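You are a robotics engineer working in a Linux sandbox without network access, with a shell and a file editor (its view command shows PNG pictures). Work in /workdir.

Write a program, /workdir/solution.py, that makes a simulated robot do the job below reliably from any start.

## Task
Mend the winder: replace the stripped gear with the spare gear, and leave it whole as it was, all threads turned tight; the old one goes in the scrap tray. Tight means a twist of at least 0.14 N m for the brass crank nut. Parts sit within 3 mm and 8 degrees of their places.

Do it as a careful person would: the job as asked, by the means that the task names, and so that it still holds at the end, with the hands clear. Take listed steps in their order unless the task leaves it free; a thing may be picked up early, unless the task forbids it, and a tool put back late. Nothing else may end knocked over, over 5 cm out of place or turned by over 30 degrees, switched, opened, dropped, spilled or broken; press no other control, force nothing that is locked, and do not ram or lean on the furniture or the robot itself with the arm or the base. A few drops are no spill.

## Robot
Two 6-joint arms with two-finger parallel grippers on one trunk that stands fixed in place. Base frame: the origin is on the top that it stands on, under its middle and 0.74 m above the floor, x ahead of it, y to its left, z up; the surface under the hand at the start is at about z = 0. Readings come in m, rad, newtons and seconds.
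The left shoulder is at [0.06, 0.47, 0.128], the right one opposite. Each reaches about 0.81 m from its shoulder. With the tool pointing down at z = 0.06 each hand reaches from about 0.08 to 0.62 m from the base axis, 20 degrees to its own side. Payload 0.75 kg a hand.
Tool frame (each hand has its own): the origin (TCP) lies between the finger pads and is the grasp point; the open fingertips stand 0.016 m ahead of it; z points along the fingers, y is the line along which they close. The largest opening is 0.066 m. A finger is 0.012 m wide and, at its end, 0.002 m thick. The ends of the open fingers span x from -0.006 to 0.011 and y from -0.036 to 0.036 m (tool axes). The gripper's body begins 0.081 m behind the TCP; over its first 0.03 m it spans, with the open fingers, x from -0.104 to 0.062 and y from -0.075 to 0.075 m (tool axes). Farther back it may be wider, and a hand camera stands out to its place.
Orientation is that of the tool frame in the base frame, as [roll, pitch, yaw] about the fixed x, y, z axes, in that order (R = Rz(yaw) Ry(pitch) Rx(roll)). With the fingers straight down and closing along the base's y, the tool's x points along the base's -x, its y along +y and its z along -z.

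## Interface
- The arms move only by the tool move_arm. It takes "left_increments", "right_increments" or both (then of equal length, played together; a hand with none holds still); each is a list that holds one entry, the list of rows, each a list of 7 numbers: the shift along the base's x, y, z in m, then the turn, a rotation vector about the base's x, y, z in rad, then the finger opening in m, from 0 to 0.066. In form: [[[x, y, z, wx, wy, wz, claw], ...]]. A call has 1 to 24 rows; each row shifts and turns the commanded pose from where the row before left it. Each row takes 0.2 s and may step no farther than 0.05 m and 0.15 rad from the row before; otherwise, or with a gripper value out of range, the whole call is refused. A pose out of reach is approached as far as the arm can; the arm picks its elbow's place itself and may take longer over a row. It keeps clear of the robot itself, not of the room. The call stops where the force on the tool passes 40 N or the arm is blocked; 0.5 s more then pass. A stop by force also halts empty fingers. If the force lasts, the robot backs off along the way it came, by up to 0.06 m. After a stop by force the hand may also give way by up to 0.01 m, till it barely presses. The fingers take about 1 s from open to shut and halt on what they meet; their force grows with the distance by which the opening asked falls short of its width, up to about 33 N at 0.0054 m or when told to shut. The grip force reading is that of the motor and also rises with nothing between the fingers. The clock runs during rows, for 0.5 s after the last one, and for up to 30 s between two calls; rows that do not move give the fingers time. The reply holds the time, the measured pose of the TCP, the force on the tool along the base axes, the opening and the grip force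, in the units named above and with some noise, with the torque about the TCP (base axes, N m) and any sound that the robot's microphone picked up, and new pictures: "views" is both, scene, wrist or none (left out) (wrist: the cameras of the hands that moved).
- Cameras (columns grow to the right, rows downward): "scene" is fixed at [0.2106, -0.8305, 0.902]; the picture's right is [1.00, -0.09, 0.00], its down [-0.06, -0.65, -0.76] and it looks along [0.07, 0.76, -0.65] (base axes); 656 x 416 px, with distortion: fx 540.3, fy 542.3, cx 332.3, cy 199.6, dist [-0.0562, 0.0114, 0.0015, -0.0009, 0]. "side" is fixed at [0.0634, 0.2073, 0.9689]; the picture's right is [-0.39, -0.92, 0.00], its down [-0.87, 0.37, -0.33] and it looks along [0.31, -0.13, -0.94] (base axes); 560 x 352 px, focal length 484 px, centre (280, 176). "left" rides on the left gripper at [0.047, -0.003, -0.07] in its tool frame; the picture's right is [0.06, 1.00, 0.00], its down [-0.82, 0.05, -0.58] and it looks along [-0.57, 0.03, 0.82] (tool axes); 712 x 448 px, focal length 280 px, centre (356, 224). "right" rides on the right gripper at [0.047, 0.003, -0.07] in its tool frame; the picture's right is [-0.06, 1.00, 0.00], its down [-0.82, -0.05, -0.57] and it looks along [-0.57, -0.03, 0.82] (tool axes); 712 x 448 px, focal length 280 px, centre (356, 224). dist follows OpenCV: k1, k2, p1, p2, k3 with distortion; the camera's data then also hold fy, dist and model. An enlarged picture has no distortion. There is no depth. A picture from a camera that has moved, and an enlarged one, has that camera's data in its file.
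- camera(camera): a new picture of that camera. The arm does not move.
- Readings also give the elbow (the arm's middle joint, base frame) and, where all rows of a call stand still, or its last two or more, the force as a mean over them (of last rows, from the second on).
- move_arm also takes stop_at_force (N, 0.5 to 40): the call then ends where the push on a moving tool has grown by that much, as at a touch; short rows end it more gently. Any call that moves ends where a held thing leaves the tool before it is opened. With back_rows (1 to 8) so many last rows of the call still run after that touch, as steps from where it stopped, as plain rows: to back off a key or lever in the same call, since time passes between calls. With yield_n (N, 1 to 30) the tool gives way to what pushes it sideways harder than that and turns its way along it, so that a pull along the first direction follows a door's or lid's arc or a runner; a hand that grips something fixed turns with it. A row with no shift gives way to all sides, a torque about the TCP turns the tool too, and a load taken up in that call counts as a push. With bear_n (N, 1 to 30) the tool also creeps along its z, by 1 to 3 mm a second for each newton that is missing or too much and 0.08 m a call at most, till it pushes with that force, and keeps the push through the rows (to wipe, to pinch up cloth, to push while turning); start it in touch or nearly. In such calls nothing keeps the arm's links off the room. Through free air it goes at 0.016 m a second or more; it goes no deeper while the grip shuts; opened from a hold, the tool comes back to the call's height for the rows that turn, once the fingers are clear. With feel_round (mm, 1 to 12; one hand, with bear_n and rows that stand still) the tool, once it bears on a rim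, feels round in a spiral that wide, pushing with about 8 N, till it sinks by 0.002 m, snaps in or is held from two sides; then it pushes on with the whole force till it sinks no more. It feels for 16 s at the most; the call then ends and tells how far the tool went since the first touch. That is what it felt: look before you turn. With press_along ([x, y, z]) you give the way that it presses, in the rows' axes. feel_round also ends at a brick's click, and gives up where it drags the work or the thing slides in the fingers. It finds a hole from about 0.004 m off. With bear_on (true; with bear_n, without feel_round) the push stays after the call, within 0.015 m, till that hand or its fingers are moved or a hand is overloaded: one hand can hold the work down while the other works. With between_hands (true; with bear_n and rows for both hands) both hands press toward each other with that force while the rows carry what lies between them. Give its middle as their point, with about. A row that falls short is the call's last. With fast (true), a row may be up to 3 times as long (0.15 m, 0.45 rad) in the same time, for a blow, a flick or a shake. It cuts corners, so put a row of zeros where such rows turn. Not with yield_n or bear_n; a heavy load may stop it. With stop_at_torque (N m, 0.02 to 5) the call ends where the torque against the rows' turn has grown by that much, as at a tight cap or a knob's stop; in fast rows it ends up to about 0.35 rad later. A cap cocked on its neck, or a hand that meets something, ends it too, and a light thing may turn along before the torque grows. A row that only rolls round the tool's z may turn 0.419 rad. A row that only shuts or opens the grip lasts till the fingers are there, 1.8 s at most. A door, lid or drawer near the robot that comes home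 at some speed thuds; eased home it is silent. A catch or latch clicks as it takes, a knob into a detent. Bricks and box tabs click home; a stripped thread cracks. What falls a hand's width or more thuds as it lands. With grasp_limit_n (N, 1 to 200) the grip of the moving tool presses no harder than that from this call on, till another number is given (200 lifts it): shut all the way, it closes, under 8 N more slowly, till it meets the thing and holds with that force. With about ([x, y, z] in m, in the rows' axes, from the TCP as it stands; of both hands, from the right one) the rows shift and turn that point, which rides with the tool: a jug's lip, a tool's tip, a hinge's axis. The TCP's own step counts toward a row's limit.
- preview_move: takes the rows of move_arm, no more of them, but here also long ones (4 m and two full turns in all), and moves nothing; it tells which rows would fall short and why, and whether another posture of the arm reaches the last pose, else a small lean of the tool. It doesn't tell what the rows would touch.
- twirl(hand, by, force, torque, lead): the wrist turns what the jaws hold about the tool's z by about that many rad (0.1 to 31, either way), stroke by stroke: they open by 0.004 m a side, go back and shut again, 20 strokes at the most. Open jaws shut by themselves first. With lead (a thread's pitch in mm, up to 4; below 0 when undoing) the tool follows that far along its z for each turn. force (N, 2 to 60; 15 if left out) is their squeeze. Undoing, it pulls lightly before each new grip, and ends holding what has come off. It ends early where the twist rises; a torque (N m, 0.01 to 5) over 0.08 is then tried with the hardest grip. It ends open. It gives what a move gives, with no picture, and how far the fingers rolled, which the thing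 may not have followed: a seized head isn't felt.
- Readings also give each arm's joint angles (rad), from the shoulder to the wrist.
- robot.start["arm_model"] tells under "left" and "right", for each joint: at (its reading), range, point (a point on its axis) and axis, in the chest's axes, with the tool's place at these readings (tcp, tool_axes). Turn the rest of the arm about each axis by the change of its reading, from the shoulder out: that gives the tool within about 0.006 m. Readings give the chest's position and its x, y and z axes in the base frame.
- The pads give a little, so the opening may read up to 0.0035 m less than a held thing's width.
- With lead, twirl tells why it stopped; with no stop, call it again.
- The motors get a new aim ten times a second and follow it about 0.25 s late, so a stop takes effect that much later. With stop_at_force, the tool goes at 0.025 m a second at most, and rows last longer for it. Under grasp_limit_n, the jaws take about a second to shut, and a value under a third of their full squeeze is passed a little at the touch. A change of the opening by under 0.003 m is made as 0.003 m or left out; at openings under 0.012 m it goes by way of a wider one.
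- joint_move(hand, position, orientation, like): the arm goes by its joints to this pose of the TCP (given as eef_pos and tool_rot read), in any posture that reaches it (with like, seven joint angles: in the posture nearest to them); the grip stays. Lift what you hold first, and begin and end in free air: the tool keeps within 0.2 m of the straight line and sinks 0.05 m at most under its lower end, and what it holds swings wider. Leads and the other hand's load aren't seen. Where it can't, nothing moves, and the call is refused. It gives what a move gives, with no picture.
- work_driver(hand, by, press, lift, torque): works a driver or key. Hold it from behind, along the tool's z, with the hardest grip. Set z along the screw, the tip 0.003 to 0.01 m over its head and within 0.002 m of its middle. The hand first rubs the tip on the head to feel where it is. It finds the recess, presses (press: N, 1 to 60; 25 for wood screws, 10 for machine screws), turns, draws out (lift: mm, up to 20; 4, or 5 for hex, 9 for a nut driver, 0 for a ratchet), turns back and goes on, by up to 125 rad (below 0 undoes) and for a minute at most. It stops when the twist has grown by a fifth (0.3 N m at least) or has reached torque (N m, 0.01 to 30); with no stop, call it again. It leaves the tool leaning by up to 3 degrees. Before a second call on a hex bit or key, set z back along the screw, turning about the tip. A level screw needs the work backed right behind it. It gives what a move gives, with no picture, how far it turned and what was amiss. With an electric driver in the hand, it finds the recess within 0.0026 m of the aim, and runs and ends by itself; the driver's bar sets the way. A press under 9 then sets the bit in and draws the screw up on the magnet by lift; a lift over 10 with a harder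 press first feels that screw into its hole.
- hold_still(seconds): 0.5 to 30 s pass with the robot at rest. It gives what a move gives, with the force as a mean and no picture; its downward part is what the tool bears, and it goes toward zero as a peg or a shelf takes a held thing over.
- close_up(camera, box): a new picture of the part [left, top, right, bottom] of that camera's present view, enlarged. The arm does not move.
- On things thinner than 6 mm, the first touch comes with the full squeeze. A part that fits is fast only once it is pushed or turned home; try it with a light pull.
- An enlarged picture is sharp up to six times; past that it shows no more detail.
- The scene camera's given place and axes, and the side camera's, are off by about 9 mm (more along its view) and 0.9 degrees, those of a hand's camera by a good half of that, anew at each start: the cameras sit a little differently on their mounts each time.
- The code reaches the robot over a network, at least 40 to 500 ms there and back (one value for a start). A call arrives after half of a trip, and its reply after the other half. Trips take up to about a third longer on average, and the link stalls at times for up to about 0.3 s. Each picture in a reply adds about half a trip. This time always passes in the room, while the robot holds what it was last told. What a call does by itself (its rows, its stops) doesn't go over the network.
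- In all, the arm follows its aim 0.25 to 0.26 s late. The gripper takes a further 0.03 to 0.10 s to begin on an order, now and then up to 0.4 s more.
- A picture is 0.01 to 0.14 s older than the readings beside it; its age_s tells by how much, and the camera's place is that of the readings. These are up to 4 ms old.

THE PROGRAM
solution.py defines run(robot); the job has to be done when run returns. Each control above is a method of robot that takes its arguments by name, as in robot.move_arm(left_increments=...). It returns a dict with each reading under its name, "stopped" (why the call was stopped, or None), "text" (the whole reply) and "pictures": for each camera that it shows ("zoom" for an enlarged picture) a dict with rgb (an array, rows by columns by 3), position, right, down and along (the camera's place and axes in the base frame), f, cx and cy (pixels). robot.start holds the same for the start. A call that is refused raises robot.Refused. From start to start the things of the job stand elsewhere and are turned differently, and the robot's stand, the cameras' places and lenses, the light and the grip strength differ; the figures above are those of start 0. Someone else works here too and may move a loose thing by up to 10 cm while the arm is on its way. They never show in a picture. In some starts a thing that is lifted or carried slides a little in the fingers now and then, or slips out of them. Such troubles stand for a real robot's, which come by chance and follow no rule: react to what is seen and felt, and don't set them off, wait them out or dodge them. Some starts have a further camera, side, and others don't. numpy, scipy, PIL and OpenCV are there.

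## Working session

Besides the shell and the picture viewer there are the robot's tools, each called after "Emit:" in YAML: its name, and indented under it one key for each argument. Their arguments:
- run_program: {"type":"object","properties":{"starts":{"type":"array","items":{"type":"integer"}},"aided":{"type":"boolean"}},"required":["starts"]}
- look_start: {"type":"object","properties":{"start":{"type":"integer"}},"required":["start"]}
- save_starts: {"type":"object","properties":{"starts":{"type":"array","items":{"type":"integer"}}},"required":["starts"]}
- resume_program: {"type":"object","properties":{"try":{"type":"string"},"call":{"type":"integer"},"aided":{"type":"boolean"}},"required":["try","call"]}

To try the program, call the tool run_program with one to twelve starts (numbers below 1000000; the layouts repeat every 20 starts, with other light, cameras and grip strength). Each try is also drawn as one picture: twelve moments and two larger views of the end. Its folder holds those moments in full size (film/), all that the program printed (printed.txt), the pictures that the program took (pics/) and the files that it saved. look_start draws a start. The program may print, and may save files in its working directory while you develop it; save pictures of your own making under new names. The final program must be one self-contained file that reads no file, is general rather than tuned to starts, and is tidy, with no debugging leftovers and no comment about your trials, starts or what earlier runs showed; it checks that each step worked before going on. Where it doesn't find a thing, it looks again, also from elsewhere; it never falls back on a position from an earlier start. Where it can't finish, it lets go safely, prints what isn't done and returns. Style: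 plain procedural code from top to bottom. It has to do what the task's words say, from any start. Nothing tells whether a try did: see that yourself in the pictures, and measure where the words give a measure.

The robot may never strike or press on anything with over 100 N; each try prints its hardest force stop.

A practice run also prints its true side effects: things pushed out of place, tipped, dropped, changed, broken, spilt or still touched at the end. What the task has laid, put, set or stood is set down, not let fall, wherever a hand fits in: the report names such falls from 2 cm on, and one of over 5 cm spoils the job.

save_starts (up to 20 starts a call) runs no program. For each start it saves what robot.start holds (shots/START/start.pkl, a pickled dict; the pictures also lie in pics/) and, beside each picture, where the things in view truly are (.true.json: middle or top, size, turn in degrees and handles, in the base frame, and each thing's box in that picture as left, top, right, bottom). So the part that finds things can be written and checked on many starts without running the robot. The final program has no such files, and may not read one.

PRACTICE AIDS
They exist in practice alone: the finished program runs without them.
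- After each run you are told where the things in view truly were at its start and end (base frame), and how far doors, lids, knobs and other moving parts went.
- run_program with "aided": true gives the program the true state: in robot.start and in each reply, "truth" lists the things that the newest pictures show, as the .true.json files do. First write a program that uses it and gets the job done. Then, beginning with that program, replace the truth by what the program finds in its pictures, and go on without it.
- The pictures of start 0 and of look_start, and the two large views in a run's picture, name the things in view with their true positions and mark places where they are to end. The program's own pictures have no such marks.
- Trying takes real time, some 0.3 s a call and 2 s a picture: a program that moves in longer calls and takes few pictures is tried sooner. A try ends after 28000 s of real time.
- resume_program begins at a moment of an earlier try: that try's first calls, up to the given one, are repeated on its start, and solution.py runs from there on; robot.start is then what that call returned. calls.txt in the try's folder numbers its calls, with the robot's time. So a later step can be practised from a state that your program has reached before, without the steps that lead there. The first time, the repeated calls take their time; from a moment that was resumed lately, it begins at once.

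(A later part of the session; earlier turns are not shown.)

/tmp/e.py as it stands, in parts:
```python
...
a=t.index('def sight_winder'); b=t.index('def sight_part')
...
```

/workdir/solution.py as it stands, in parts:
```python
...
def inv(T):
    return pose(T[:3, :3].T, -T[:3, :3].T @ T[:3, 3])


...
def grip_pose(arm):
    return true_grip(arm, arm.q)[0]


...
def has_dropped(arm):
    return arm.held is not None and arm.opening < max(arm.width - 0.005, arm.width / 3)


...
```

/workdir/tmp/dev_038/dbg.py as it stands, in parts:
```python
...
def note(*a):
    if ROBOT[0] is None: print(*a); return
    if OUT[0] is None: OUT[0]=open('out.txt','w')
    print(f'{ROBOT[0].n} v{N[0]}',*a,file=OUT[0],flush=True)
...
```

View /workdir/tmp/m1.png

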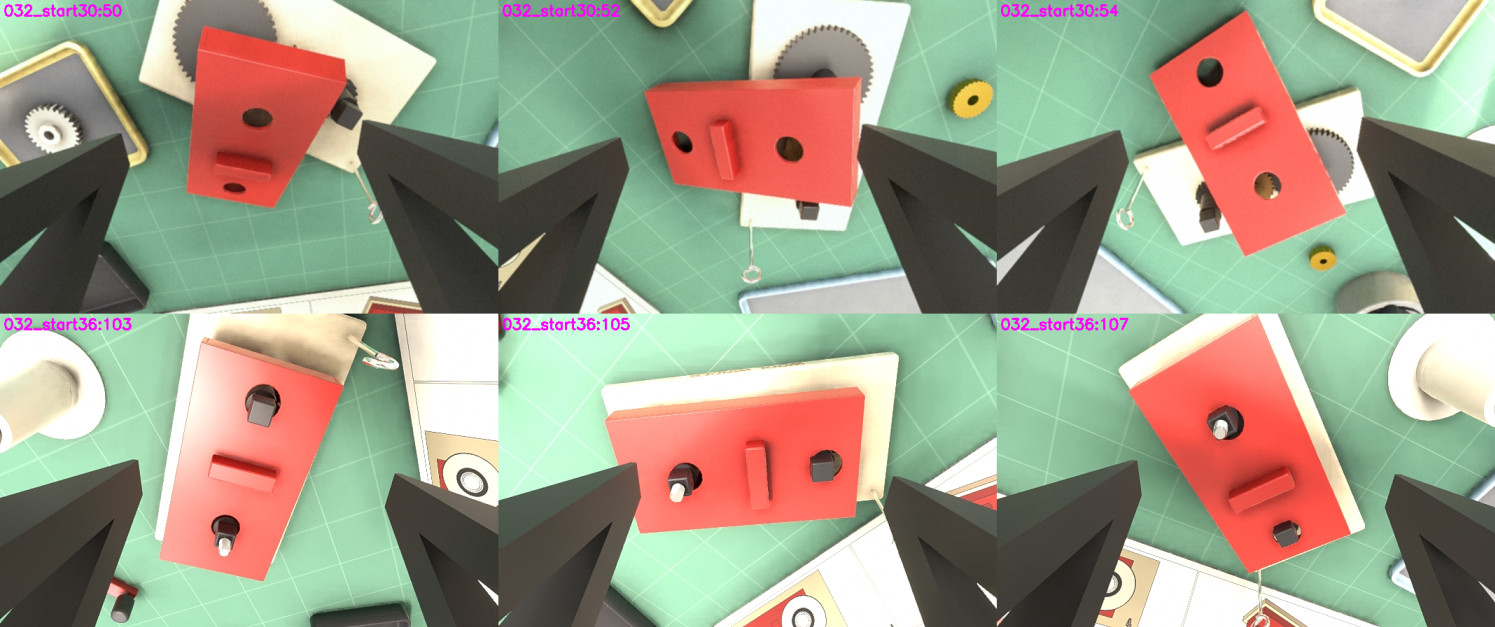

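```bash
cd /workdir/dev; cat > x9.py <<'EOF'

# stress test: the fingers go slack soon after a lift, anywhere in the job
PLAN=Record(rows=None,drops=set(),rng=None)
_send,_pick_up,_run=send,pick_up,run
def pick_up(shop,arm,item,width):
    PLAN.rows=None; key=(item.name,item.place,arm.name)
    if key not in PLAN.drops and PLAN.rng.random()<(0.8 if key[:2]==('cover','winder') else 0.15 if item.place=='winder' else 0.45): PLAN.rows=int(PLAN.rng.integers(3,8))
    PLAN.drops.add(key); _pick_up(shop,arm,item,width)
def send(arm,commands,claws=None,**options):
    if PLAN.rows is not None and arm.held is not None and len(commands)>1:
        if len(commands)>PLAN.rows:
            k,PLAN.rows=PLAN.rows,None; commands=commands[:k+3]
            _send(arm,commands,[0.0]*max(len(commands)-3,0)+[arm.width+0.008]*min(3,len(commands)))
            note('DROP',arm.held.name,mm(inv(dbg.SHOP[0].base.T)@grip_pose(arm)@arm.hold),'base',mm(dbg.SHOP[0].base.T))
            return _send(arm,[arm.command]*6,[arm.width+0.008]*2+[0.0]*4)
        PLAN.rows-=len(commands)
    return _send(arm,commands,claws,**options)
_recover=recover
def recover(shop):
    lost=shop.lost or next((a.held for a in shop.arms if has_dropped(a)),None)
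    _recover(shop)
    if lost is not None: note('FOUND',lost.name,lost.place,mm(lost.T),'in base',mm(inv(shop.base.T)@lost.T))
def print(*a):
    note('PRINT',*a)
    if not str(a[0]).endswith('trying again'): sys.stdout.write(' '.join(map(str,a))+'\n')
def run(robot):
    PLAN.rng=np.random.default_rng(int(np.asarray(robot.start['pictures']['left']['rgb']).sum())+5)
    robot=rec.Rec(robot); _run(robot); note('END',f'sim {robot.t:.0f}')
EOF
python3 build.py dev x9.py; python3 -c "import ast;ast.parse(open('/workdir/solution.py').read())"
```

```text
1942 lines
```

Emit:
run_program:
  starts: [75,53,60,66,69,41,47,58]

```text
start 75: the program ran to its end; ended at 1340 s after 729 calls; force stops 0; side effects: none; picture: runs/044_start75/film.png
truly, at the start (base frame, m): wool winder base middle [0.31, -0.099, 0.05], turned -137.0 degrees; large black gear middle [0.274, -0.133, 0.042], turned -137.0 degrees; spare gear middle [0.219, -0.315, 0.013], turned -92.0 degrees; red gear cover middle [0.3, -0.109, 0.033], turned -137.0 degrees; white winding cone middle [0.342, -0.069, 0.097], turned -137.0 degrees; red crank middle [0.262, -0.144, 0.071], turned -137.0 degrees; brass crank nut middle [0.274, -0.133, 0.076], turned -137.0 degrees; winder scrap top [0.443, -0.296, 0.004], turned -92.0 degrees; yellow spares tray middle [0.219, -0.315, 0.007], turned -92.0 degrees; scrap tray middle [0.443, -0.296, 0.013], turned -92.0 degrees; blue tray middle [0.312, 0.252, 0.007], turned -75.0 degrees; wool winder leaflet middle [0.61, -0.07, 0.133], turned -90.0 degrees; yellow corner tile middle [0.01, -0.09, 0.012], turned -91.0 degrees; yellow t-shirt middle [0.301, -0.629, 0.04], its own corners (two of the hem, then the upper outer ends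) [[0.287, -0.66, 0.012], [0.297, -0.602, 0.007], [0.271, -0.544, 0.006], [0.354, -0.68, 0.006]], the middle of its top edge [0.304, -0.587, 0.051], 17% lying open
truly, at the end (base frame, m): wool winder base middle [0.309, -0.099, 0.05], turned -137.0 degrees; large black gear middle [0.273, -0.133, 0.042], turned -138.0 degrees; spare gear middle [0.315, -0.094, 0.024], turned -79.0 degrees; red gear cover middle [0.299, -0.108, 0.033], turned -137.0 degrees; white winding cone middle [0.342, -0.069, 0.097], turned -138.0 degrees; red crank middle [0.261, -0.143, 0.071], turned -139.0 degrees; brass crank nut middle [0.273, -0.133, 0.076], turned 125.0 degrees; stripped gear middle [0.445, -0.296, 0.012], turned 148.0 degrees; winder scrap top [0.443, -0.296, 0.004], turned -92.0 degrees; yellow spares tray middle [0.219, -0.315, 0.007], turned -92.0 degrees; yellow t-shirt middle [0.301, -0.629, 0.04], its own corners (two of the hem, then the upper outer ends) [[0.287, -0.66, 0.012], [0.297, -0.602, 0.007], [0.271, -0.544, 0.006], [0.354, -0.68, 0.006]], the middle of its top edge [0.304, -0.587, 0.051], 17% lying open; blue tray middle [0.312, 0.252, 0.007], turned -75.0 degrees; cream sewing basket middle [0.402, -0.622, 0.028], turned -90.0 degrees; scrap tray middle [0.443, -0.296, 0.013], turned -92.0 degrees; pink t-shirt middle [0.503, -0.625, 0.037], its own corners (two of the hem, then the upper outer ends) [[0.459, -0.625, 0.006], [0.504, -0.638, 0.006], [0.554, -0.702, 0.006], [0.496, -0.522, 0.009]], the middle of its top edge [0.553, -0.596, 0.007], 20% lying open
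The nut has withstood a twist of 0.25 N m.
The winder is mended, and the stripped gear is in the scrap tray.

start 53: the program ran to its end; ended at 1291 s after 695 calls; force stops 0; side effects: none; picture: runs/044_start53/film.png
truly, at the start (base frame, m): wool winder base middle [0.223, 0.1, 0.05], turned -78.0 degrees; large black gear middle [0.233, 0.051, 0.042], turned -78.0 degrees; spare gear middle [0.212, -0.111, 0.013], turned -64.0 degrees; red gear cover middle [0.226, 0.087, 0.033], turned -78.0 degrees; white winding cone middle [0.214, 0.143, 0.097], turned -78.0 degrees; red crank middle [0.236, 0.036, 0.071], turned -78.0 degrees; brass crank nut middle [0.233, 0.051, 0.076], turned -78.0 degrees; winder scrap top [0.426, -0.132, 0.004], turned -78.0 degrees; yellow spares tray middle [0.212, -0.111, 0.007], turned -64.0 degrees; blue tray middle [0.339, 0.419, 0.007], turned -85.0 degrees; scrap tray middle [0.426, -0.132, 0.013], turned -78.0 degrees; wool winder leaflet middle [0.61, 0.13, 0.133], turned -90.0 degrees; yellow corner tile middle [0.01, 0.11, 0.012], turned -91.0 degrees; yellow t-shirt middle [0.3, -0.429, 0.04], its own corners (two of the hem, then the upper outer ends) [[0.287, -0.46, 0.012], [0.297, -0.402, 0.007], [0.271, -0.344, 0.006], [0.354, -0.48, 0.006]], the middle of its top edge [0.304, -0.387, 0.051], 17% lying open; red point tile middle [0.01, 0.31, 0.012], turned 131.0 degrees
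truly, at the end (base frame, m): wool winder base middle [0.222, 0.1, 0.05], turned -78.0 degrees; large black gear middle [0.233, 0.051, 0.042], turned -79.0 degrees; spare gear middle [0.221, 0.107, 0.024], turned -39.0 degrees; red gear cover middle [0.226, 0.086, 0.033], turned -78.0 degrees; white winding cone middle [0.214, 0.143, 0.097], turned -79.0 degrees; red crank middle [0.236, 0.036, 0.071], turned -79.0 degrees; brass crank nut middle [0.232, 0.051, 0.076], turned 10.0 degrees; stripped gear middle [0.426, -0.132, 0.012], turned -52.0 degrees; winder scrap top [0.426, -0.132, 0.004], turned -78.0 degrees; yellow t-shirt middle [0.3, -0.429, 0.04], its own corners (two of the hem, then the upper outer ends) [[0.287, -0.46, 0.012], [0.297, -0.402, 0.007], [0.271, -0.344, 0.006], [0.354, -0.48, 0.006]], the middle of its top edge [0.304, -0.387, 0.051], 17% lying open; blue tray middle [0.339, 0.419, 0.007], turned -85.0 degrees; cream sewing basket middle [0.402, -0.422, 0.028], turned -90.0 degrees; pink t-shirt middle [0.503, -0.425, 0.037], its own corners (two of the hem, then the upper outer ends) [[0.459, -0.425, 0.006], [0.504, -0.438, 0.006], [0.554, -0.502, 0.006], [0.496, -0.322, 0.009]], the middle of its top edge [0.553, -0.396, 0.007], 20% lying open; red point tile middle [0.01, 0.31, 0.012], turned 131.0 degrees; yellow spares tray middle [0.212, -0.111, 0.007], turned -64.0 degrees; scrap tray middle [0.426, -0.132, 0.013], turned -78.0 degrees
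The nut has withstood a twist of 0.28 N m.
The winder is mended, and the stripped gear is in the scrap tray.

start 60: the program ran to its end; ended at 1596 s after 725 calls; force stops 0; side effects: none; picture: runs/044_start60/film.png
truly, at the start (base frame, m): wool winder base middle [0.356, 0.108, 0.05], turned -68.0 degrees; large black gear middle [0.375, 0.062, 0.042], turned -68.0 degrees; spindle pinion middle [0.339, 0.149, 0.041], turned -68.0 degrees; spare gear middle [0.253, -0.133, 0.013], turned -105.0 degrees; red gear cover middle [0.361, 0.095, 0.033], turned -68.0 degrees; white winding cone middle [0.339, 0.149, 0.097], turned -68.0 degrees; red crank middle [0.38, 0.047, 0.071], turned -68.0 degrees; brass crank nut middle [0.375, 0.062, 0.076], turned -68.0 degrees; winder scrap top [0.424, -0.112, 0.004], turned -92.0 degrees; scrap tray middle [0.424, -0.112, 0.013], turned -92.0 degrees; yellow spares tray middle [0.253, -0.133, 0.007], turned -105.0 degrees; blue tray middle [0.33, 0.437, 0.007], turned -94.0 degrees; wool winder leaflet middle [0.606, 0.211, 0.133], turned -91.0 degrees; red point tile middle [0.01, 0.31, 0.012], turned 131.0 degrees; yellow t-shirt middle [0.3, -0.43, 0.04], its own corners (two of the hem, then the upper outer ends) [[0.287, -0.46, 0.012], [0.296, -0.402, 0.007], [0.271, -0.344, 0.006], [0.354, -0.48, 0.006]], the middle of its top edge [0.304, -0.387, 0.051], 17% lying open; cream sewing basket middle [0.402, -0.422, 0.028], turned -90.0 degrees
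truly, at the end (base frame, m): wool winder base middle [0.355, 0.109, 0.05], turned -68.0 degrees; large black gear middle [0.374, 0.062, 0.042], turned -68.0 degrees; spindle pinion middle [0.339, 0.149, 0.041], turned -66.0 degrees; spare gear middle [0.352, 0.116, 0.024], turned -126.0 degrees; red gear cover middle [0.361, 0.096, 0.033], turned -68.0 degrees; white winding cone middle [0.34, 0.149, 0.097], turned -66.0 degrees; red crank middle [0.379, 0.047, 0.071], turned -68.0 degrees; brass crank nut middle [0.374, 0.062, 0.076], turned 132.0 degrees; stripped gear middle [0.423, -0.112, 0.012], turned -1.0 degrees; winder scrap top [0.424, -0.112, 0.004], turned -92.0 degrees; yellow t-shirt middle [0.3, -0.43, 0.04], its own corners (two of the hem, then the upper outer ends) [[0.287, -0.46, 0.012], [0.296, -0.402, 0.007], [0.271, -0.344, 0.006], [0.354, -0.48, 0.006]], the middle of its top edge [0.304, -0.387, 0.051], 17% lying open; blue tray middle [0.331, 0.437, 0.007], turned -94.0 degrees; cream sewing basket middle [0.402, -0.422, 0.028], turned -90.0 degrees; pink t-shirt middle [0.503, -0.425, 0.037], its own corners (two of the hem, then the upper outer ends) [[0.459, -0.426, 0.006], [0.504, -0.439, 0.006], [0.553, -0.503, 0.006], [0.495, -0.322, 0.009]], the middle of its top edge [0.553, -0.396, 0.007], 20% lying open; red point tile middle [0.01, 0.31, 0.012], turned 131.0 degrees; yellow spares tray middle [0.253, -0.133, 0.007], turned -105.0 degrees
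The nut has withstood a twist of 0.28 N m.
The winder is mended, and the stripped gear is in the scrap tray.

start 66: the program ran to its end; ended at 2093 s after 913 calls; force stops 5, the hardest at 47 N; side effects: none; picture: runs/044_start66/film.png
truly, at the start (base frame, m): wool winder base middle [0.37, 0.087, 0.05], turned -131.0 degrees; large black gear middle [0.336, 0.05, 0.042], turned -131.0 degrees; spare gear middle [0.239, -0.129, 0.013], turned -72.0 degrees; red gear cover middle [0.36, 0.077, 0.033], turned -131.0 degrees; white winding cone middle [0.399, 0.12, 0.097], turned -131.0 degrees; red crank middle [0.326, 0.038, 0.071], turned -131.0 degrees; brass crank nut middle [0.337, 0.05, 0.076], turned -131.0 degrees; winder scrap top [0.425, -0.115, 0.004], turned -99.0 degrees; scrap tray middle [0.425, -0.115, 0.013], turned -99.0 degrees; yellow spares tray middle [0.239, -0.129, 0.007], turned -72.0 degrees; wool winder leaflet middle [0.61, 0.13, 0.133], turned -90.0 degrees; blue tray middle [0.326, 0.433, 0.007], turned -104.0 degrees; yellow corner tile middle [0.01, 0.11, 0.012], turned -91.0 degrees; red point tile middle [0.01, 0.31, 0.012], turned 131.0 degrees; yellow t-shirt middle [0.3, -0.429, 0.04], its own corners (two of the hem, then the upper outer ends) [[0.287, -0.46, 0.012], [0.297, -0.402, 0.007], [0.271, -0.344, 0.006], [0.354, -0.48, 0.006]], the middle of its top edge [0.304, -0.387, 0.051], 17% lying open; cream sewing basket middle [0.402, -0.422, 0.028], turned -90.0 degrees
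truly, at the end (base frame, m): wool winder base middle [0.371, 0.086, 0.05], turned -132.0 degrees; large black gear middle [0.338, 0.048, 0.042], turned -132.0 degrees; spare gear middle [0.376, 0.092, 0.024], turned -24.0 degrees; red gear cover middle [0.361, 0.075, 0.033], turned -132.0 degrees; white winding cone middle [0.4, 0.119, 0.097], turned 161.0 degrees; red crank middle [0.346, 0.389, 0.019], turned -31.0 degrees; brass crank nut middle [0.169, 0.037, 0.007], turned -110.0 degrees; stripped gear middle [0.425, -0.115, 0.012], turned -140.0 degrees; winder scrap top [0.425, -0.115, 0.004], turned -99.0 degrees; yellow t-shirt middle [0.3, -0.429, 0.04], its own corners (two of the hem, then the upper outer ends) [[0.287, -0.46, 0.012], [0.297, -0.402, 0.007], [0.271, -0.344, 0.006], [0.354, -0.48, 0.006]], the middle of its top edge [0.304, -0.387, 0.051], 17% lying open; cream sewing basket middle [0.402, -0.422, 0.028], turned -90.0 degrees; blue tray middle [0.4, 0.534, 0.007], turned -98.0 degrees; pink t-shirt middle [0.503, -0.425, 0.037], its own corners (two of the hem, then the upper outer ends) [[0.459, -0.425, 0.006], [0.504, -0.438, 0.006], [0.554, -0.502, 0.006], [0.496, -0.322, 0.009]], the middle of its top edge [0.553, -0.396, 0.007], 20% lying open; red point tile middle [0.01, 0.31, 0.012], turned 131.0 degrees; yellow spares tray middle [0.239, -0.129, 0.007], turned -72.0 degrees
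Stopping, because it has gone wrong too often. Not done: fit the crank, fit the nut, tighten the nut.

start 69: the program ran to its end; ended at 1850 s after 903 calls; force stops 0; side effects: none; picture: runs/044_start69/film.png
truly, at the start (base frame, m): wool winder base middle [0.372, 0.129, 0.05], turned -78.0 degrees; large black gear middle [0.383, 0.08, 0.042], turned -78.0 degrees; spare gear middle [0.231, -0.1, 0.013], turned -128.0 degrees; red gear cover middle [0.375, 0.115, 0.033], turned -78.0 degrees; white winding cone middle [0.363, 0.172, 0.097], turned -78.0 degrees; red crank middle [0.386, 0.065, 0.071], turned -78.0 degrees; brass crank nut middle [0.383, 0.08, 0.076], turned -78.0 degrees; winder scrap top [0.423, -0.117, 0.004], turned -87.0 degrees; yellow spares tray middle [0.231, -0.1, 0.007], turned -128.0 degrees; scrap tray middle [0.423, -0.117, 0.013], turned -87.0 degrees; wool winder leaflet middle [0.595, 0.141, 0.133], turned -88.0 degrees; blue tray middle [0.312, 0.408, 0.007], turned -97.0 degrees; yellow corner tile middle [0.01, 0.11, 0.012], turned -91.0 degrees; red point tile middle [0.01, 0.31, 0.012], turned 131.0 degrees; yellow t-shirt middle [0.3, -0.429, 0.04], its own corners (two of the hem, then the upper outer ends) [[0.287, -0.46, 0.012], [0.297, -0.402, 0.007], [0.271, -0.344, 0.006], [0.354, -0.48, 0.006]], the middle of its top edge [0.304, -0.387, 0.051], 17% lying open
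truly, at the end (base frame, m): wool winder base middle [0.37, 0.129, 0.05], turned -79.0 degrees; large black gear middle [0.38, 0.08, 0.042], turned -79.0 degrees; spare gear middle [0.369, 0.136, 0.024], turned 85.0 degrees; red gear cover middle [0.372, 0.115, 0.033], turned -78.0 degrees; white winding cone middle [0.362, 0.171, 0.097], turned -79.0 degrees; red crank middle [0.383, 0.064, 0.071], turned -79.0 degrees; brass crank nut middle [0.38, 0.08, 0.076], turned -86.0 degrees; stripped gear middle [0.425, -0.116, 0.012], turned -66.0 degrees; winder scrap top [0.423, -0.117, 0.004], turned -87.0 degrees; yellow t-shirt middle [0.3, -0.429, 0.04], its own corners (two of the hem, then the upper outer ends) [[0.287, -0.46, 0.012], [0.297, -0.402, 0.007], [0.271, -0.344, 0.006], [0.354, -0.48, 0.006]], the middle of its top edge [0.304, -0.387, 0.051], 17% lying open; blue tray middle [0.312, 0.408, 0.007], turned -97.0 degrees; cream sewing basket middle [0.402, -0.422, 0.028], turned -90.0 degrees; pink t-shirt middle [0.503, -0.425, 0.037], its own corners (two of the hem, then the upper outer ends) [[0.459, -0.425, 0.006], [0.504, -0.438, 0.006], [0.554, -0.502, 0.006], [0.496, -0.322, 0.009]], the middle of its top edge [0.553, -0.396, 0.007], 20% lying open; red point tile middle [0.01, 0.31, 0.012], turned 131.0 degrees; yellow spares tray middle [0.231, -0.1, 0.007], turned -128.0 degrees
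The nut has withstood a twist of 0.26 N m.
The winder is mended, and the stripped gear is in the scrap tray.

start 41: the program ran to its end; ended at 2181 s after 934 calls; force stops 0; side effects: none; picture: runs/044_start41/film.png
truly, at the start (base frame, m): wool winder base middle [0.243, 0.13, 0.05], turned -111.0 degrees; large black gear middle [0.225, 0.083, 0.042], turned -111.0 degrees; spare gear middle [0.214, -0.132, 0.013], turned -72.0 degrees; red gear cover middle [0.238, 0.117, 0.033], turned -111.0 degrees; white winding cone middle [0.258, 0.171, 0.097], turned -111.0 degrees; red crank middle [0.22, 0.068, 0.071], turned -110.0 degrees; brass crank nut middle [0.225, 0.083, 0.076], turned -111.0 degrees; winder scrap top [0.468, -0.096, 0.004], turned -69.0 degrees; scrap tray middle [0.468, -0.096, 0.013], turned -69.0 degrees; yellow spares tray middle [0.214, -0.132, 0.007], turned -72.0 degrees; blue tray middle [0.319, 0.419, 0.007], turned -93.0 degrees; wool winder leaflet middle [0.607, 0.222, 0.133], turned -92.0 degrees; red point tile middle [0.01, 0.31, 0.012], turned 131.0 degrees; yellow t-shirt middle [0.3, -0.43, 0.04], its own corners (two of the hem, then the upper outer ends) [[0.287, -0.46, 0.012], [0.296, -0.402, 0.007], [0.271, -0.344, 0.006], [0.354, -0.48, 0.006]], the middle of its top edge [0.304, -0.387, 0.051], 17% lying open; yellow corner tile middle [0.01, 0.11, 0.012], turned -91.0 degrees; cream sewing basket middle [0.402, -0.422, 0.028], turned -90.0 degrees
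truly, at the end (base frame, m): wool winder base middle [0.241, 0.13, 0.05], turned -112.0 degrees; large black gear middle [0.222, 0.083, 0.042], turned -112.0 degrees; spare gear middle [0.244, 0.137, 0.024], turned -33.0 degrees; red gear cover middle [0.236, 0.117, 0.033], turned -112.0 degrees; white winding cone middle [0.256, 0.17, 0.097], turned -109.0 degrees; red crank middle [0.216, 0.069, 0.071], turned -112.0 degrees; brass crank nut middle [0.222, 0.084, 0.076], turned -86.0 degrees; stripped gear middle [0.468, -0.097, 0.012], turned -35.0 degrees; winder scrap top [0.468, -0.096, 0.004], turned -69.0 degrees; yellow t-shirt middle [0.3, -0.43, 0.04], its own corners (two of the hem, then the upper outer ends) [[0.287, -0.46, 0.012], [0.296, -0.402, 0.007], [0.271, -0.344, 0.006], [0.354, -0.48, 0.006]], the middle of its top edge [0.304, -0.387, 0.051], 17% lying open; blue tray middle [0.319, 0.419, 0.007], turned -93.0 degrees; cream sewing basket middle [0.402, -0.422, 0.028], turned -90.0 degrees; pink t-shirt middle [0.503, -0.425, 0.037], its own corners (two of the hem, then the upper outer ends) [[0.459, -0.426, 0.006], [0.504, -0.439, 0.006], [0.553, -0.503, 0.006], [0.495, -0.322, 0.009]], the middle of its top edge [0.553, -0.396, 0.007], 20% lying open; red point tile middle [0.01, 0.31, 0.012], turned 131.0 degrees; yellow spares tray middle [0.214, -0.132, 0.007], turned -72.0 degrees
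truly, parts that move: pink mailer front wall turns from 90 (shut) to 0 (open) degrees: 0 at the start, 0 to 0 on the way, 0 at the end
The nut has withstood a twist of 0.27 N m.
The winder is mended, and the stripped gear is in the scrap tray.

start 47: the program ran to its end; ended at 1155 s after 624 calls; force stops 0; side effects: none; picture: runs/044_start47/film.png
truly, at the start (base frame, m): wool winder base middle [0.214, -0.082, 0.05], turned -135.0 degrees; large black gear middle [0.178, -0.117, 0.042], turned -135.0 degrees; spare gear middle [0.237, -0.295, 0.013], turned -98.0 degrees; red gear cover middle [0.204, -0.092, 0.033], turned -135.0 degrees; white winding cone middle [0.245, -0.051, 0.097], turned -135.0 degrees; red crank middle [0.167, -0.128, 0.071], turned -135.0 degrees; brass crank nut middle [0.178, -0.117, 0.076], turned -135.0 degrees; winder scrap top [0.423, -0.324, 0.004], turned -85.0 degrees; scrap tray middle [0.423, -0.324, 0.013], turned -85.0 degrees; yellow spares tray middle [0.237, -0.295, 0.007], turned -98.0 degrees; yellow t-shirt middle [0.301, -0.629, 0.04], its own corners (two of the hem, then the upper outer ends) [[0.287, -0.66, 0.012], [0.297, -0.602, 0.007], [0.271, -0.544, 0.006], [0.354, -0.68, 0.006]], the middle of its top edge [0.304, -0.587, 0.051], 17% lying open; blue tray middle [0.309, 0.256, 0.007], turned -105.0 degrees; cream sewing basket middle [0.402, -0.622, 0.028], turned -90.0 degrees; pink t-shirt middle [0.503, -0.625, 0.037], its own corners (two of the hem, then the upper outer ends) [[0.459, -0.625, 0.006], [0.504, -0.638, 0.006], [0.554, -0.702, 0.006], [0.496, -0.522, 0.009]], the middle of its top edge [0.553, -0.596, 0.007], 20% lying open
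truly, at the end (base frame, m): wool winder base middle [0.212, -0.082, 0.05], turned -135.0 degrees; large black gear middle [0.177, -0.117, 0.042], turned -136.0 degrees; spare gear middle [0.217, -0.077, 0.024], turned -83.0 degrees; red gear cover middle [0.202, -0.091, 0.033], turned -136.0 degrees; white winding cone middle [0.244, -0.052, 0.097], turned -136.0 degrees; red crank middle [0.166, -0.128, 0.071], turned -136.0 degrees; brass crank nut middle [0.177, -0.117, 0.076], turned 68.0 degrees; stripped gear middle [0.424, -0.323, 0.012], turned -146.0 degrees; winder scrap top [0.423, -0.324, 0.004], turned -85.0 degrees; yellow t-shirt middle [0.301, -0.629, 0.04], its own corners (two of the hem, then the upper outer ends) [[0.287, -0.66, 0.012], [0.297, -0.602, 0.007], [0.271, -0.544, 0.006], [0.354, -0.68, 0.006]], the middle of its top edge [0.304, -0.587, 0.051], 17% lying open; yellow spares tray middle [0.237, -0.295, 0.007], turned -98.0 degrees; blue tray middle [0.309, 0.256, 0.007], turned -105.0 degrees; scrap tray middle [0.423, -0.324, 0.013], turned -85.0 degrees; cream sewing basket middle [0.402, -0.622, 0.028], turned -90.0 degrees; pink t-shirt middle [0.503, -0.625, 0.037], its own corners (two of the hem, then the upper outer ends) [[0.459, -0.625, 0.006], [0.504, -0.638, 0.006], [0.554, -0.702, 0.006], [0.496, -0.522, 0.009]], the middle of its top edge [0.553, -0.596, 0.007], 20% lying open
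The nut has withstood a twist of 0.26 N m.
The winder is mended, and the stripped gear is in the scrap tray.

start 58: the program ran to its end; ended at 1838 s after 834 calls; force stops 0; side effects: none; picture: runs/044_start58/film.png
truly, at the start (base frame, m): wool winder base middle [0.305, 0.093, 0.05], turned -84.0 degrees; large black gear middle [0.31, 0.043, 0.042], turned -84.0 degrees; spare gear middle [0.266, -0.119, 0.013], turned -104.0 degrees; red gear cover middle [0.307, 0.079, 0.033], turned -84.0 degrees; white winding cone middle [0.301, 0.136, 0.097], turned -84.0 degrees; red crank middle [0.312, 0.027, 0.071], turned -84.0 degrees; brass crank nut middle [0.31, 0.043, 0.076], turned -84.0 degrees; winder scrap top [0.41, -0.107, 0.004], turned -84.0 degrees; scrap tray middle [0.41, -0.107, 0.013], turned -84.0 degrees; yellow spares tray middle [0.266, -0.119, 0.007], turned -104.0 degrees; wool winder leaflet middle [0.6, 0.084, 0.133], turned -92.0 degrees; blue tray middle [0.346, 0.456, 0.007], turned -91.0 degrees; yellow t-shirt middle [0.3, -0.43, 0.04], its own corners (two of the hem, then the upper outer ends) [[0.287, -0.46, 0.012], [0.296, -0.402, 0.007], [0.271, -0.344, 0.006], [0.354, -0.48, 0.006]], the middle of its top edge [0.304, -0.387, 0.051], 17% lying open; red point tile middle [0.01, 0.31, 0.012], turned 131.0 degrees; cream sewing basket middle [0.402, -0.422, 0.028], turned -90.0 degrees; yellow corner tile middle [0.01, 0.11, 0.012], turned -91.0 degrees
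truly, at the end (base frame, m): wool winder base middle [0.304, 0.092, 0.05], turned -85.0 degrees; large black gear middle [0.309, 0.042, 0.042], turned -86.0 degrees; spare gear middle [0.304, 0.099, 0.024], turned -173.0 degrees; red gear cover middle [0.306, 0.078, 0.033], turned -85.0 degrees; white winding cone middle [0.3, 0.135, 0.097], turned -92.0 degrees; red crank middle [0.31, 0.026, 0.071], turned -86.0 degrees; brass crank nut middle [0.309, 0.042, 0.076], turned -162.0 degrees; stripped gear middle [0.412, -0.107, 0.012], turned -83.0 degrees; winder scrap top [0.41, -0.106, 0.004], turned -84.0 degrees; yellow t-shirt middle [0.3, -0.43, 0.04], its own corners (two of the hem, then the upper outer ends) [[0.287, -0.46, 0.012], [0.296, -0.402, 0.007], [0.271, -0.344, 0.006], [0.354, -0.48, 0.006]], the middle of its top edge [0.304, -0.387, 0.051], 17% lying open; blue tray middle [0.346, 0.456, 0.007], turned -91.0 degrees; cream sewing basket middle [0.402, -0.422, 0.028], turned -90.0 degrees; pink t-shirt middle [0.503, -0.425, 0.037], its own corners (two of the hem, then the upper outer ends) [[0.459, -0.426, 0.006], [0.504, -0.439, 0.006], [0.553, -0.503, 0.006], [0.495, -0.322, 0.009]], the middle of its top edge [0.553, -0.396, 0.007], 20% lying open; red point tile middle [0.01, 0.31, 0.012], turned 131.0 degrees; yellow spares tray middle [0.266, -0.119, 0.007], turned -104.0 degrees
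The nut has withstood a twist of 0.26 N m.
The winder is mended, and the stripped gear is in the scrap tray.
```

```bash
cd /workdir; cp tmp/final_043.py solution.py; for s in 75 53 60 69 41 47 58; do echo "-- $s"; grep "DROP\|FOUND\|PRINT" runs/044_start$s/out.txt | grep -v "left the fingers\|left the tool\|withstood\|is mended" | sed 's/ base \[.*//; s/in base.*//' | cut -c1-110; done
```

```text
-- 75
188 v38 PRINT the crank has swung in the fingers; trying again
198 v40 PRINT the crank lay askew in the fingers; trying again
252 v55 DROP cover [-0.4 -2.9 48.8 | -0.2 -0.2 0.2]
271 v64 FOUND cover winder [310.3 -101.6 16.1 | -0.0 -0.0 -136.8] in
299 v75 FOUND cover winder [309.6 -101.9 16.1 | -0.0 -0.0 -137.0] in
380 v99 DROP cover [64.5 -157.3 19.7 | -0.1 0.1 16.6]
399 v108 FOUND cover bench [157.7 -32.4 0.0 | -0.0 0.0 -120.2] in
504 v142 DROP nut [81.6 120.7 19.5 | 0.1 -0.1 -13.1]
523 v151 FOUND nut bench [333.5 -246.0 -0.0 | -0.0 -0.0 90.1] in
-- 53
219 v47 DROP cover [-0.8 -1.0 51.7 | -0.2 -0.0 0.1]
238 v56 FOUND cover winder [221.0 105.5 36.0 | 0.0 0.0 -78.1] in
296 v69 DROP stripped gear [152.5 -176.5 19.7 | 0.0 0.1 48.1]
315 v78 FOUND stripped gear bench [79.2 -80.1 -0.0 | 0.0 0.0 124.8] in
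376 v97 DROP spare gear [136.6 -174.3 21.1 | -0.0 0.1 78.3]
397 v106 FOUND spare gear bench [80.1 -65.2 0.0 | -0.0 -0.0 -71.4] in
445 v118 DROP cover [-283.0 160.5 25.3 | -0.0 -0.1 78.3]
464 v127 FOUND cover bench [320.2 413.6 5.0 | -0.0 -0.0 0.3] in
-- 60
181 v35 DROP crank [50.0 -0.1 83.4 | 0.0 -0.0 0.0]
200 v44 FOUND crank bench [374.0 65.6 62.9 | -0.1 15.1 -68.0] in
257 v59 DROP cover [-0.6 1.3 47.4 | -0.0 0.1 -0.0]
276 v68 FOUND cover winder [355.1 112.5 16.1 | 0.0 -0.0 -67.8] in
334 v81 DROP stripped gear [86.4 -299.5 18.8 | 0.4 -0.3 -22.1]
353 v90 FOUND stripped gear bench [111.2 -81.2 0.0 | -0.0 0.0 29.3] in
423 v109 DROP spare gear [77.0 -279.8 19.4 | 0.1 0.1 8.2]
444 v118 FOUND spare gear bench [125.3 -64.4 0.0 | -0.0 -0.0 -17.1] in
-- 69
192 v44 FOUND crank bench [288.8 72.8 0.0 | 0.0 0.0 130.8] in
204 v48 DROP crank [46.1 -87.9 20.0 | 0.7 0.7 -149.6]
223 v57 FOUND crank bench [292.4 66.0 0.0 | 0.0 0.0 131.3] in
246 v63 PRINT the crank lay askew in the fingers; trying again
305 v78 DROP cover [-1.9 1.3 48.0 | -0.1 0.4 0.0]
324 v87 FOUND cover winder [366.4 135.2 16.0 | 0.0 -0.0 -78.6] in
378 v100 DROP stripped gear [157.3 -323.6 19.1 | -0.2 0.0 48.6]
397 v109 FOUND stripped gear bench [80.0 -83.8 0.0 | 0.0 -0.0 159.4] in
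466 v128 DROP spare gear [24.3 -281.6 20.9 | -0.1 0.0 138.7]
485 v137 FOUND spare gear bench [99.7 55.0 0.0 | -0.0 0.0 158.4] in
526 v149 DROP cover [-250.0 21.4 24.8 | 0.2 0.3 -100.8]
545 v158 FOUND cover bench [336.7 385.1 5.0 | 0.0 0.0 -179.4] in
575 v163 PRINT the cover has swung in the fingers; trying again
586 v164 PRINT the cover lay askew in the fingers; trying again
635 v176 DROP cone [2.8 -154.0 53.5 | 0.5 0.6 48.8]
654 v185 FOUND cone bench [216.9 107.1 0.0 | -0.0 0.0 -30.0] in
737 v213 DROP nut [-362.4 -3.2 23.4 | -0.1 -0.1 -161.2]
756 v222 FOUND nut bench [292.5 489.5 5.0 | -0.0 -0.0 15.8] in
-- 41
158 v28 DROP nut [48.6 -0.6 99.6 | -0.2 0.1 0.1]
177 v37 FOUND nut winder [221.3 87.9 76.6 | -0.0 0.0 -108.1] in
254 v54 DROP crank [49.7 0.2 75.3 | -0.0 -0.1 -0.1]
273 v63 FOUND crank winder [220.7 87.1 52.3 | -0.0 0.0 -111.7] in
306 v74 DROP cone [-44.1 -0.5 81.6 | 0.1 -0.3 -0.2]
325 v83 FOUND cone winder [254.6 175.6 52.2 | -0.0 -0.0 -111.9] in
404 v103 DROP stripped gear [254.9 -67.5 20.4 | 0.0 0.3 81.4]
423 v112 FOUND stripped gear bench [81.9 -79.4 -0.0 | -0.0 -0.0 -123.7] in
664 v167 DROP crank [3.2 138.9 20.0 | -0.1 -0.0 50.8]
683 v176 FOUND crank bench [363.1 87.2 -0.0 | 0.0 0.0 -60.6] in
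712 v184 PRINT the crank lay askew in the fingers; trying again
771 v200 DROP nut [-351.0 -82.9 26.2 | -0.3 0.1 -128.0]
790 v209 FOUND nut bench [291.4 491.7 5.0 | -0.0 0.0 131.2] in
-- 47
215 v47 DROP cover [-0.1 -0.5 47.3 | -0.0 -0.0 -0.1]
234 v56 FOUND cover winder [214.6 -84.3 16.1 | -0.0 -0.0 -134.9] in
326 v79 PRINT the fingers have missed the cover; trying again
331 v80 PRINT the cover is not where it was; trying again
348 v89 FOUND cover bench [374.0 -183.4 0.0 | 0.0 -0.0 29.9] in
458 v123 DROP nut [179.0 303.4 18.8 | -0.2 -0.1 105.4]
477 v132 FOUND nut bench [302.9 -424.1 -0.0 | 0.0 0.0 75.3] in
-- 58
187 v35 DROP crank [48.7 0.8 74.1 | 0.2 -0.1 -0.4]
207 v44 FOUND crank winder [309.8 36.8 52.3 | 0.0 0.0 -84.9] in
248 v55 DROP cone [-44.5 0.8 77.8 | 0.2 -0.3 -0.4]
267 v64 FOUND cone winder [300.5 130.1 52.2 | 0.0 0.0 -84.6] in
339 v84 DROP stripped gear [151.4 -196.7 17.9 | 0.2 -0.1 -5.9]
358 v93 FOUND stripped gear bench [125.3 -83.4 -0.0 | -0.0 -0.0 -0.3] in
393 v106 DROP spare gear [204.3 -60.7 23.8 | 0.0 -0.1 84.0]
412 v115 FOUND spare gear bench [267.0 -125.1 5.0 | -0.0 -0.0 -90.1] in
451 v125 DROP spare gear [130.3 -195.9 17.2 | -0.2 0.1 -6.2]
472 v134 FOUND spare gear bench [123.9 -60.5 -0.0 | 0.0 0.0 73.2] in
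622 v170 DROP crank [-177.1 -102.6 20.3 | 0.1 0.3 -36.4]
641 v179 FOUND crank bench [187.9 252.7 -0.0 | 0.0 0.0 -104.8] in
```

```bash
cd /workdir; grep "DROP\|FOUND\|MISHAP\|==\| grasp \|set_down\|FAILED\|found" runs/044_start66/out.txt | sed 's/ base \[.*//' | cut -c1-170
```

```text
25 v10 found winder 0.81 [369.9 90.9 0.0 | -0.0 0.0 -131.5]
25 v10 found scrap tray 0.74 [424.8 -111.8 -0.0 | 0.0 -0.0 80.6]
25 v10 found spare gear 0.81 [238.9 -125.6 5.0 | 0.0 0.0 -0.0]
25 v10 found blue tray 0.95 [325.9 436.2 0.0 | -0.0 -0.0 76.2]
25 v10 == take the nut off sim 48 wall 208
161 v31 set_down nut [170.0 40.0 0.0 | 0.0 0.0 150.0] 3.8
165 v31 == take the crank off sim 305 wall 593
165 v31 grasp left crank 2.0 [1.5 0.0 3.2 | 180.0 0.0 180.0] [335.6 51.7 55.5 | 180.0 0.0 48.8]
187 v38 set_down crank [110.0 175.0 0.0 | 0.0 0.0 -90.0] 4.0
191 v38 == take the cone off sim 358 wall 673
191 v38 grasp left cone 0.1 [-0.7 1.3 63.0 | 180.0 0.0 -60.0] [399.7 122.4 115.2 | -180.0 0.0 168.6]
211 v45 set_down cone [245.0 190.0 0.0 | 0.0 0.0 180.0] 4.0
215 v45 == take the cover off sim 409 wall 768
215 v45 grasp left cover 2.3 [0.7 1.5 23.0 | 180.0 0.0 -90.0] [370.1 88.8 39.1 | -180.0 0.0 138.6]
225 v47 DROP cover [0.3 1.7 48.3 | 0.2 -0.2 -0.3]
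226 v47 MISHAP the cover has left the fingers
244 v56 FOUND cover winder [369.5 90.8 16.1 | -0.0 0.0 -131.3] in
244 v56 grasp left cover 2.3 [0.7 1.5 23.0 | 180.0 0.0 -90.0] [370.2 89.2 39.1 | 180.0 -0.0 138.7]
259 v59 set_down cover [335.0 430.0 5.0 | 0.0 0.0 180.0] 3.8
263 v59 == put the stripped gear in the scrap tray sim 554 wall 1270
263 v59 grasp left stripped gear 2.4 [1.5 0.0 2.2 | 180.0 0.0 180.0] [373.4 94.5 18.2 | 180.0 0.0 48.8]
277 v63 MISHAP the left arm was stopped: stopped in row 7 (left hand): the held thing left the tool; the commanded pose is now the measured one
295 v72 FOUND stripped gear bench [325.0 55.5 47.2 | -90.7 -11.5 68.1] in
295 v72 grasp left stripped gear 12.4 [-0.2 1.3 0.2 | 180.0 -52.1 97.5] [324.9 55.6 45.9 | 174.9 38.4 154.9]
307 v76 DROP stripped gear [53.9 -10.3 68.2 | -91.2 -11.4 -160.8]
308 v76 MISHAP the stripped gear has left the fingers
326 v85 FOUND stripped gear bench [326.0 57.7 47.1 | 93.5 81.8 -106.8] in
326 v85 grasp left stripped gear 12.3 [4.8 -0.6 6.3 | 180.0 68.2 172.5] [320.1 59.8 42.3 | 179.2 -22.3 -20.0]
350 v91 set_down stripped gear [602.4 665.7 5.3 | 1.7 14.6 68.1] 3.4
354 v91 MISHAP the stripped gear lay askew in the fingers
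372 v100 FOUND stripped gear bench [602.6 664.7 -0.0 | 0.0 -0.0 -160.4] in
372 v100 grasp left stripped gear 1.1 [0.8 1.3 2.2 | 180.0 0.0 -120.0] [602.3 663.2 2.2 | -180.0 0.0 79.6]
391 v106 set_down stripped gear [95.0 -80.0 0.0 | 0.0 0.0 -90.0] 3.2
396 v106 grasp right stripped gear 0.1 [0.0 1.5 2.2 | 180.0 0.0 -90.0] [97.1 -81.8 2.2 | 180.0 0.0 180.0]
412 v110 DROP stripped gear [310.5 -94.4 20.3 | 0.1 0.0 41.2]
413 v110 MISHAP the stripped gear has left the fingers
431 v119 FOUND stripped gear bench [94.7 -81.4 0.0 | 0.0 0.0 158.1] in
431 v119 grasp right stripped gear 0.2 [-0.0 -1.5 2.2 | 180.0 0.0 90.0] [95.3 -80.0 2.2 | -180.0 -0.0 -111.9]
451 v126 set_down stripped gear [425.6 -112.0 4.0 | -0.0 -0.0 140.6] 1.8
456 v128 == fit the spare gear sim 1060 wall 2167
456 v128 grasp right spare gear 6.0 [1.5 0.0 2.2 | 180.0 0.0 180.0] [240.4 -125.6 7.2 | 180.0 -0.0 180.0]
472 v134 set_down spare gear [110.0 -35.0 0.0 | 0.0 0.0 90.0] 2.7
476 v134 grasp left spare gear 0.1 [-1.5 0.0 2.2 | 180.0 0.0 -0.0] [109.5 -36.1 2.2 | 180.0 0.0 90.1]
507 v144 == fit the cover sim 1156 wall 2330
507 v144 grasp left cover 0.1 [0.7 1.5 23.0 | 180.0 0.0 -90.0] [334.8 428.8 28.0 | 180.0 0.0 89.9]
521 v146 DROP cover [-234.2 -247.0 25.4 | -0.1 -0.1 -49.4]
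522 v146 MISHAP the cover has left the fingers
540 v155 FOUND cover bench [338.0 428.3 5.0 | 0.0 -0.0 179.3] in
540 v155 grasp left cover 3.5 [0.7 -3.0 25.0 | 180.0 0.0 90.0] [337.3 431.3 30.0 | 180.0 -0.0 -90.7]
571 v161 == fit the cone sim 1333 wall 2708
576 v163 grasp left cone 0.0 [-0.7 1.3 63.0 | 180.0 0.0 -60.0] [245.3 188.9 63.0 | 180.0 0.0 119.8]
587 v167 DROP cone [6.5 -160.3 21.2 | 0.2 0.1 -49.0]
590 v167 MISHAP the left arm was stopped: stopped in row 10 (left hand): the held thing left the tool; the commanded pose is now the measured one
608 v176 FOUND cone bench [487.4 178.2 37.7 | 72.1 -56.3 -30.8] in
612 v178 grasp left cone 12.4 [-0.2 -0.1 57.0 | 180.0 -40.1 -150.0] [447.1 139.0 47.2 | 176.9 40.0 -138.2]
629 v184 set_down cone [350.0 415.0 5.0 | 0.0 0.0 -30.0] 2.7
633 v184 MISHAP the cone lay askew in the fingers
638 v186 grasp left cone 0.1 [0.0 1.5 63.0 | 180.0 0.0 -90.0] [350.2 416.7 68.0 | -180.0 0.0 -119.9]
669 v196 == fit the crank sim 1580 wall 3159
673 v198 grasp left crank 0.1 [1.5 0.0 3.2 | 180.0 0.0 180.0] [110.4 172.8 3.2 | 180.0 0.0 89.8]
685 v202 DROP crank [111.2 -251.6 20.6 | -0.0 0.0 42.5]
686 v202 MISHAP the crank has left the fingers
704 v211 FOUND crank bench [109.9 174.8 -0.0 | 0.0 0.0 -89.2] in
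708 v213 grasp left crank 3.4 [38.0 0.4 23.0 | -180.0 0.0 -172.5] [110.9 136.9 23.0 | 180.0 -0.0 98.3]
723 v219 MISHAP the crank has swung in the fingers
729 v221 set_down crank [335.0 400.0 5.0 | 0.0 0.0 -30.0] 2.7
734 v221 MISHAP the crank lay askew in the fingers
740 v223 grasp left crank 0.1 [1.5 0.0 3.2 | 180.0 0.0 180.0] [333.4 399.2 8.2 | 180.0 0.0 149.9]
748 v225 MISHAP the left arm was stopped: stopped in row 4 (left hand): the force on the tool passed its limit at 47 N (the readings are from after the stop); the command
754 v227 grasp left crank 3.4 [37.9 0.8 23.0 | -180.0 0.0 -165.0] [365.4 381.1 23.0 | -180.0 -0.0 164.7]
770 v233 set_down crank [335.0 400.0 5.0 | 0.0 0.0 -30.0] 3.6
774 v233 MISHAP the crank lay askew in the fingers
780 v235 grasp left crank 0.1 [1.5 0.0 3.2 | 180.0 0.0 180.0] [337.2 399.8 8.2 | 180.0 0.0 149.7]
788 v237 MISHAP the left arm was stopped: stopped in row 4 (left hand): the force on the tool passed its limit at 47 N (the readings are from after the stop); the command
794 v239 grasp left crank 3.4 [37.9 0.8 23.0 | -180.0 0.0 -165.0] [368.5 382.2 23.0 | -180.0 -0.0 165.0]
812 v245 set_down crank [335.0 400.0 5.0 | 0.0 0.0 -30.0] 3.5
816 v245 MISHAP the crank lay askew in the fingers
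822 v247 grasp left crank 0.1 [1.5 0.0 3.2 | 180.0 0.0 180.0] [335.2 400.0 8.2 | 180.0 0.0 149.8]
829 v249 MISHAP the left arm was stopped: stopped in row 7 (left hand): the force on the tool passed its limit at 43 N (the readings are from after the stop); the command
835 v251 grasp left crank 3.4 [37.9 0.8 23.0 | -180.0 0.0 -165.0] [366.6 382.4 23.0 | -180.0 -0.0 165.0]
851 v257 set_down crank [335.0 400.0 5.0 | 0.0 0.0 -30.0] 3.1
855 v257 MISHAP the crank lay askew in the fingers
861 v259 grasp left crank 0.1 [1.5 0.0 3.2 | 180.0 0.0 180.0] [335.9 400.1 8.2 | 180.0 0.0 149.5]
868 v261 MISHAP the left arm was stopped: stopped in row 7 (left hand): the force on the tool passed its limit at 43 N (the readings are from after the stop); the command
874 v263 grasp left crank 3.3 [-1.5 0.0 3.2 | 180.0 0.0 -0.0] [332.7 401.5 3.2 | 180.0 0.0 -30.3]
882 v265 MISHAP the left arm was stopped: stopped in row 7 (left hand): the force on the tool passed its limit at 44 N (the readings are from after the stop); the command
889 v267 grasp left crank 3.4 [37.9 0.8 23.0 | -180.0 0.0 -165.0] [367.5 382.8 23.0 | -180.0 -0.0 164.8]
905 v273 set_down crank [335.0 400.0 5.0 | 0.0 0.0 -30.0] 4.2
910 v273 MISHAP the crank lay askew in the fingers
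910 v273 FAILED it has gone wrong too often Traceback (most recent call last):
```

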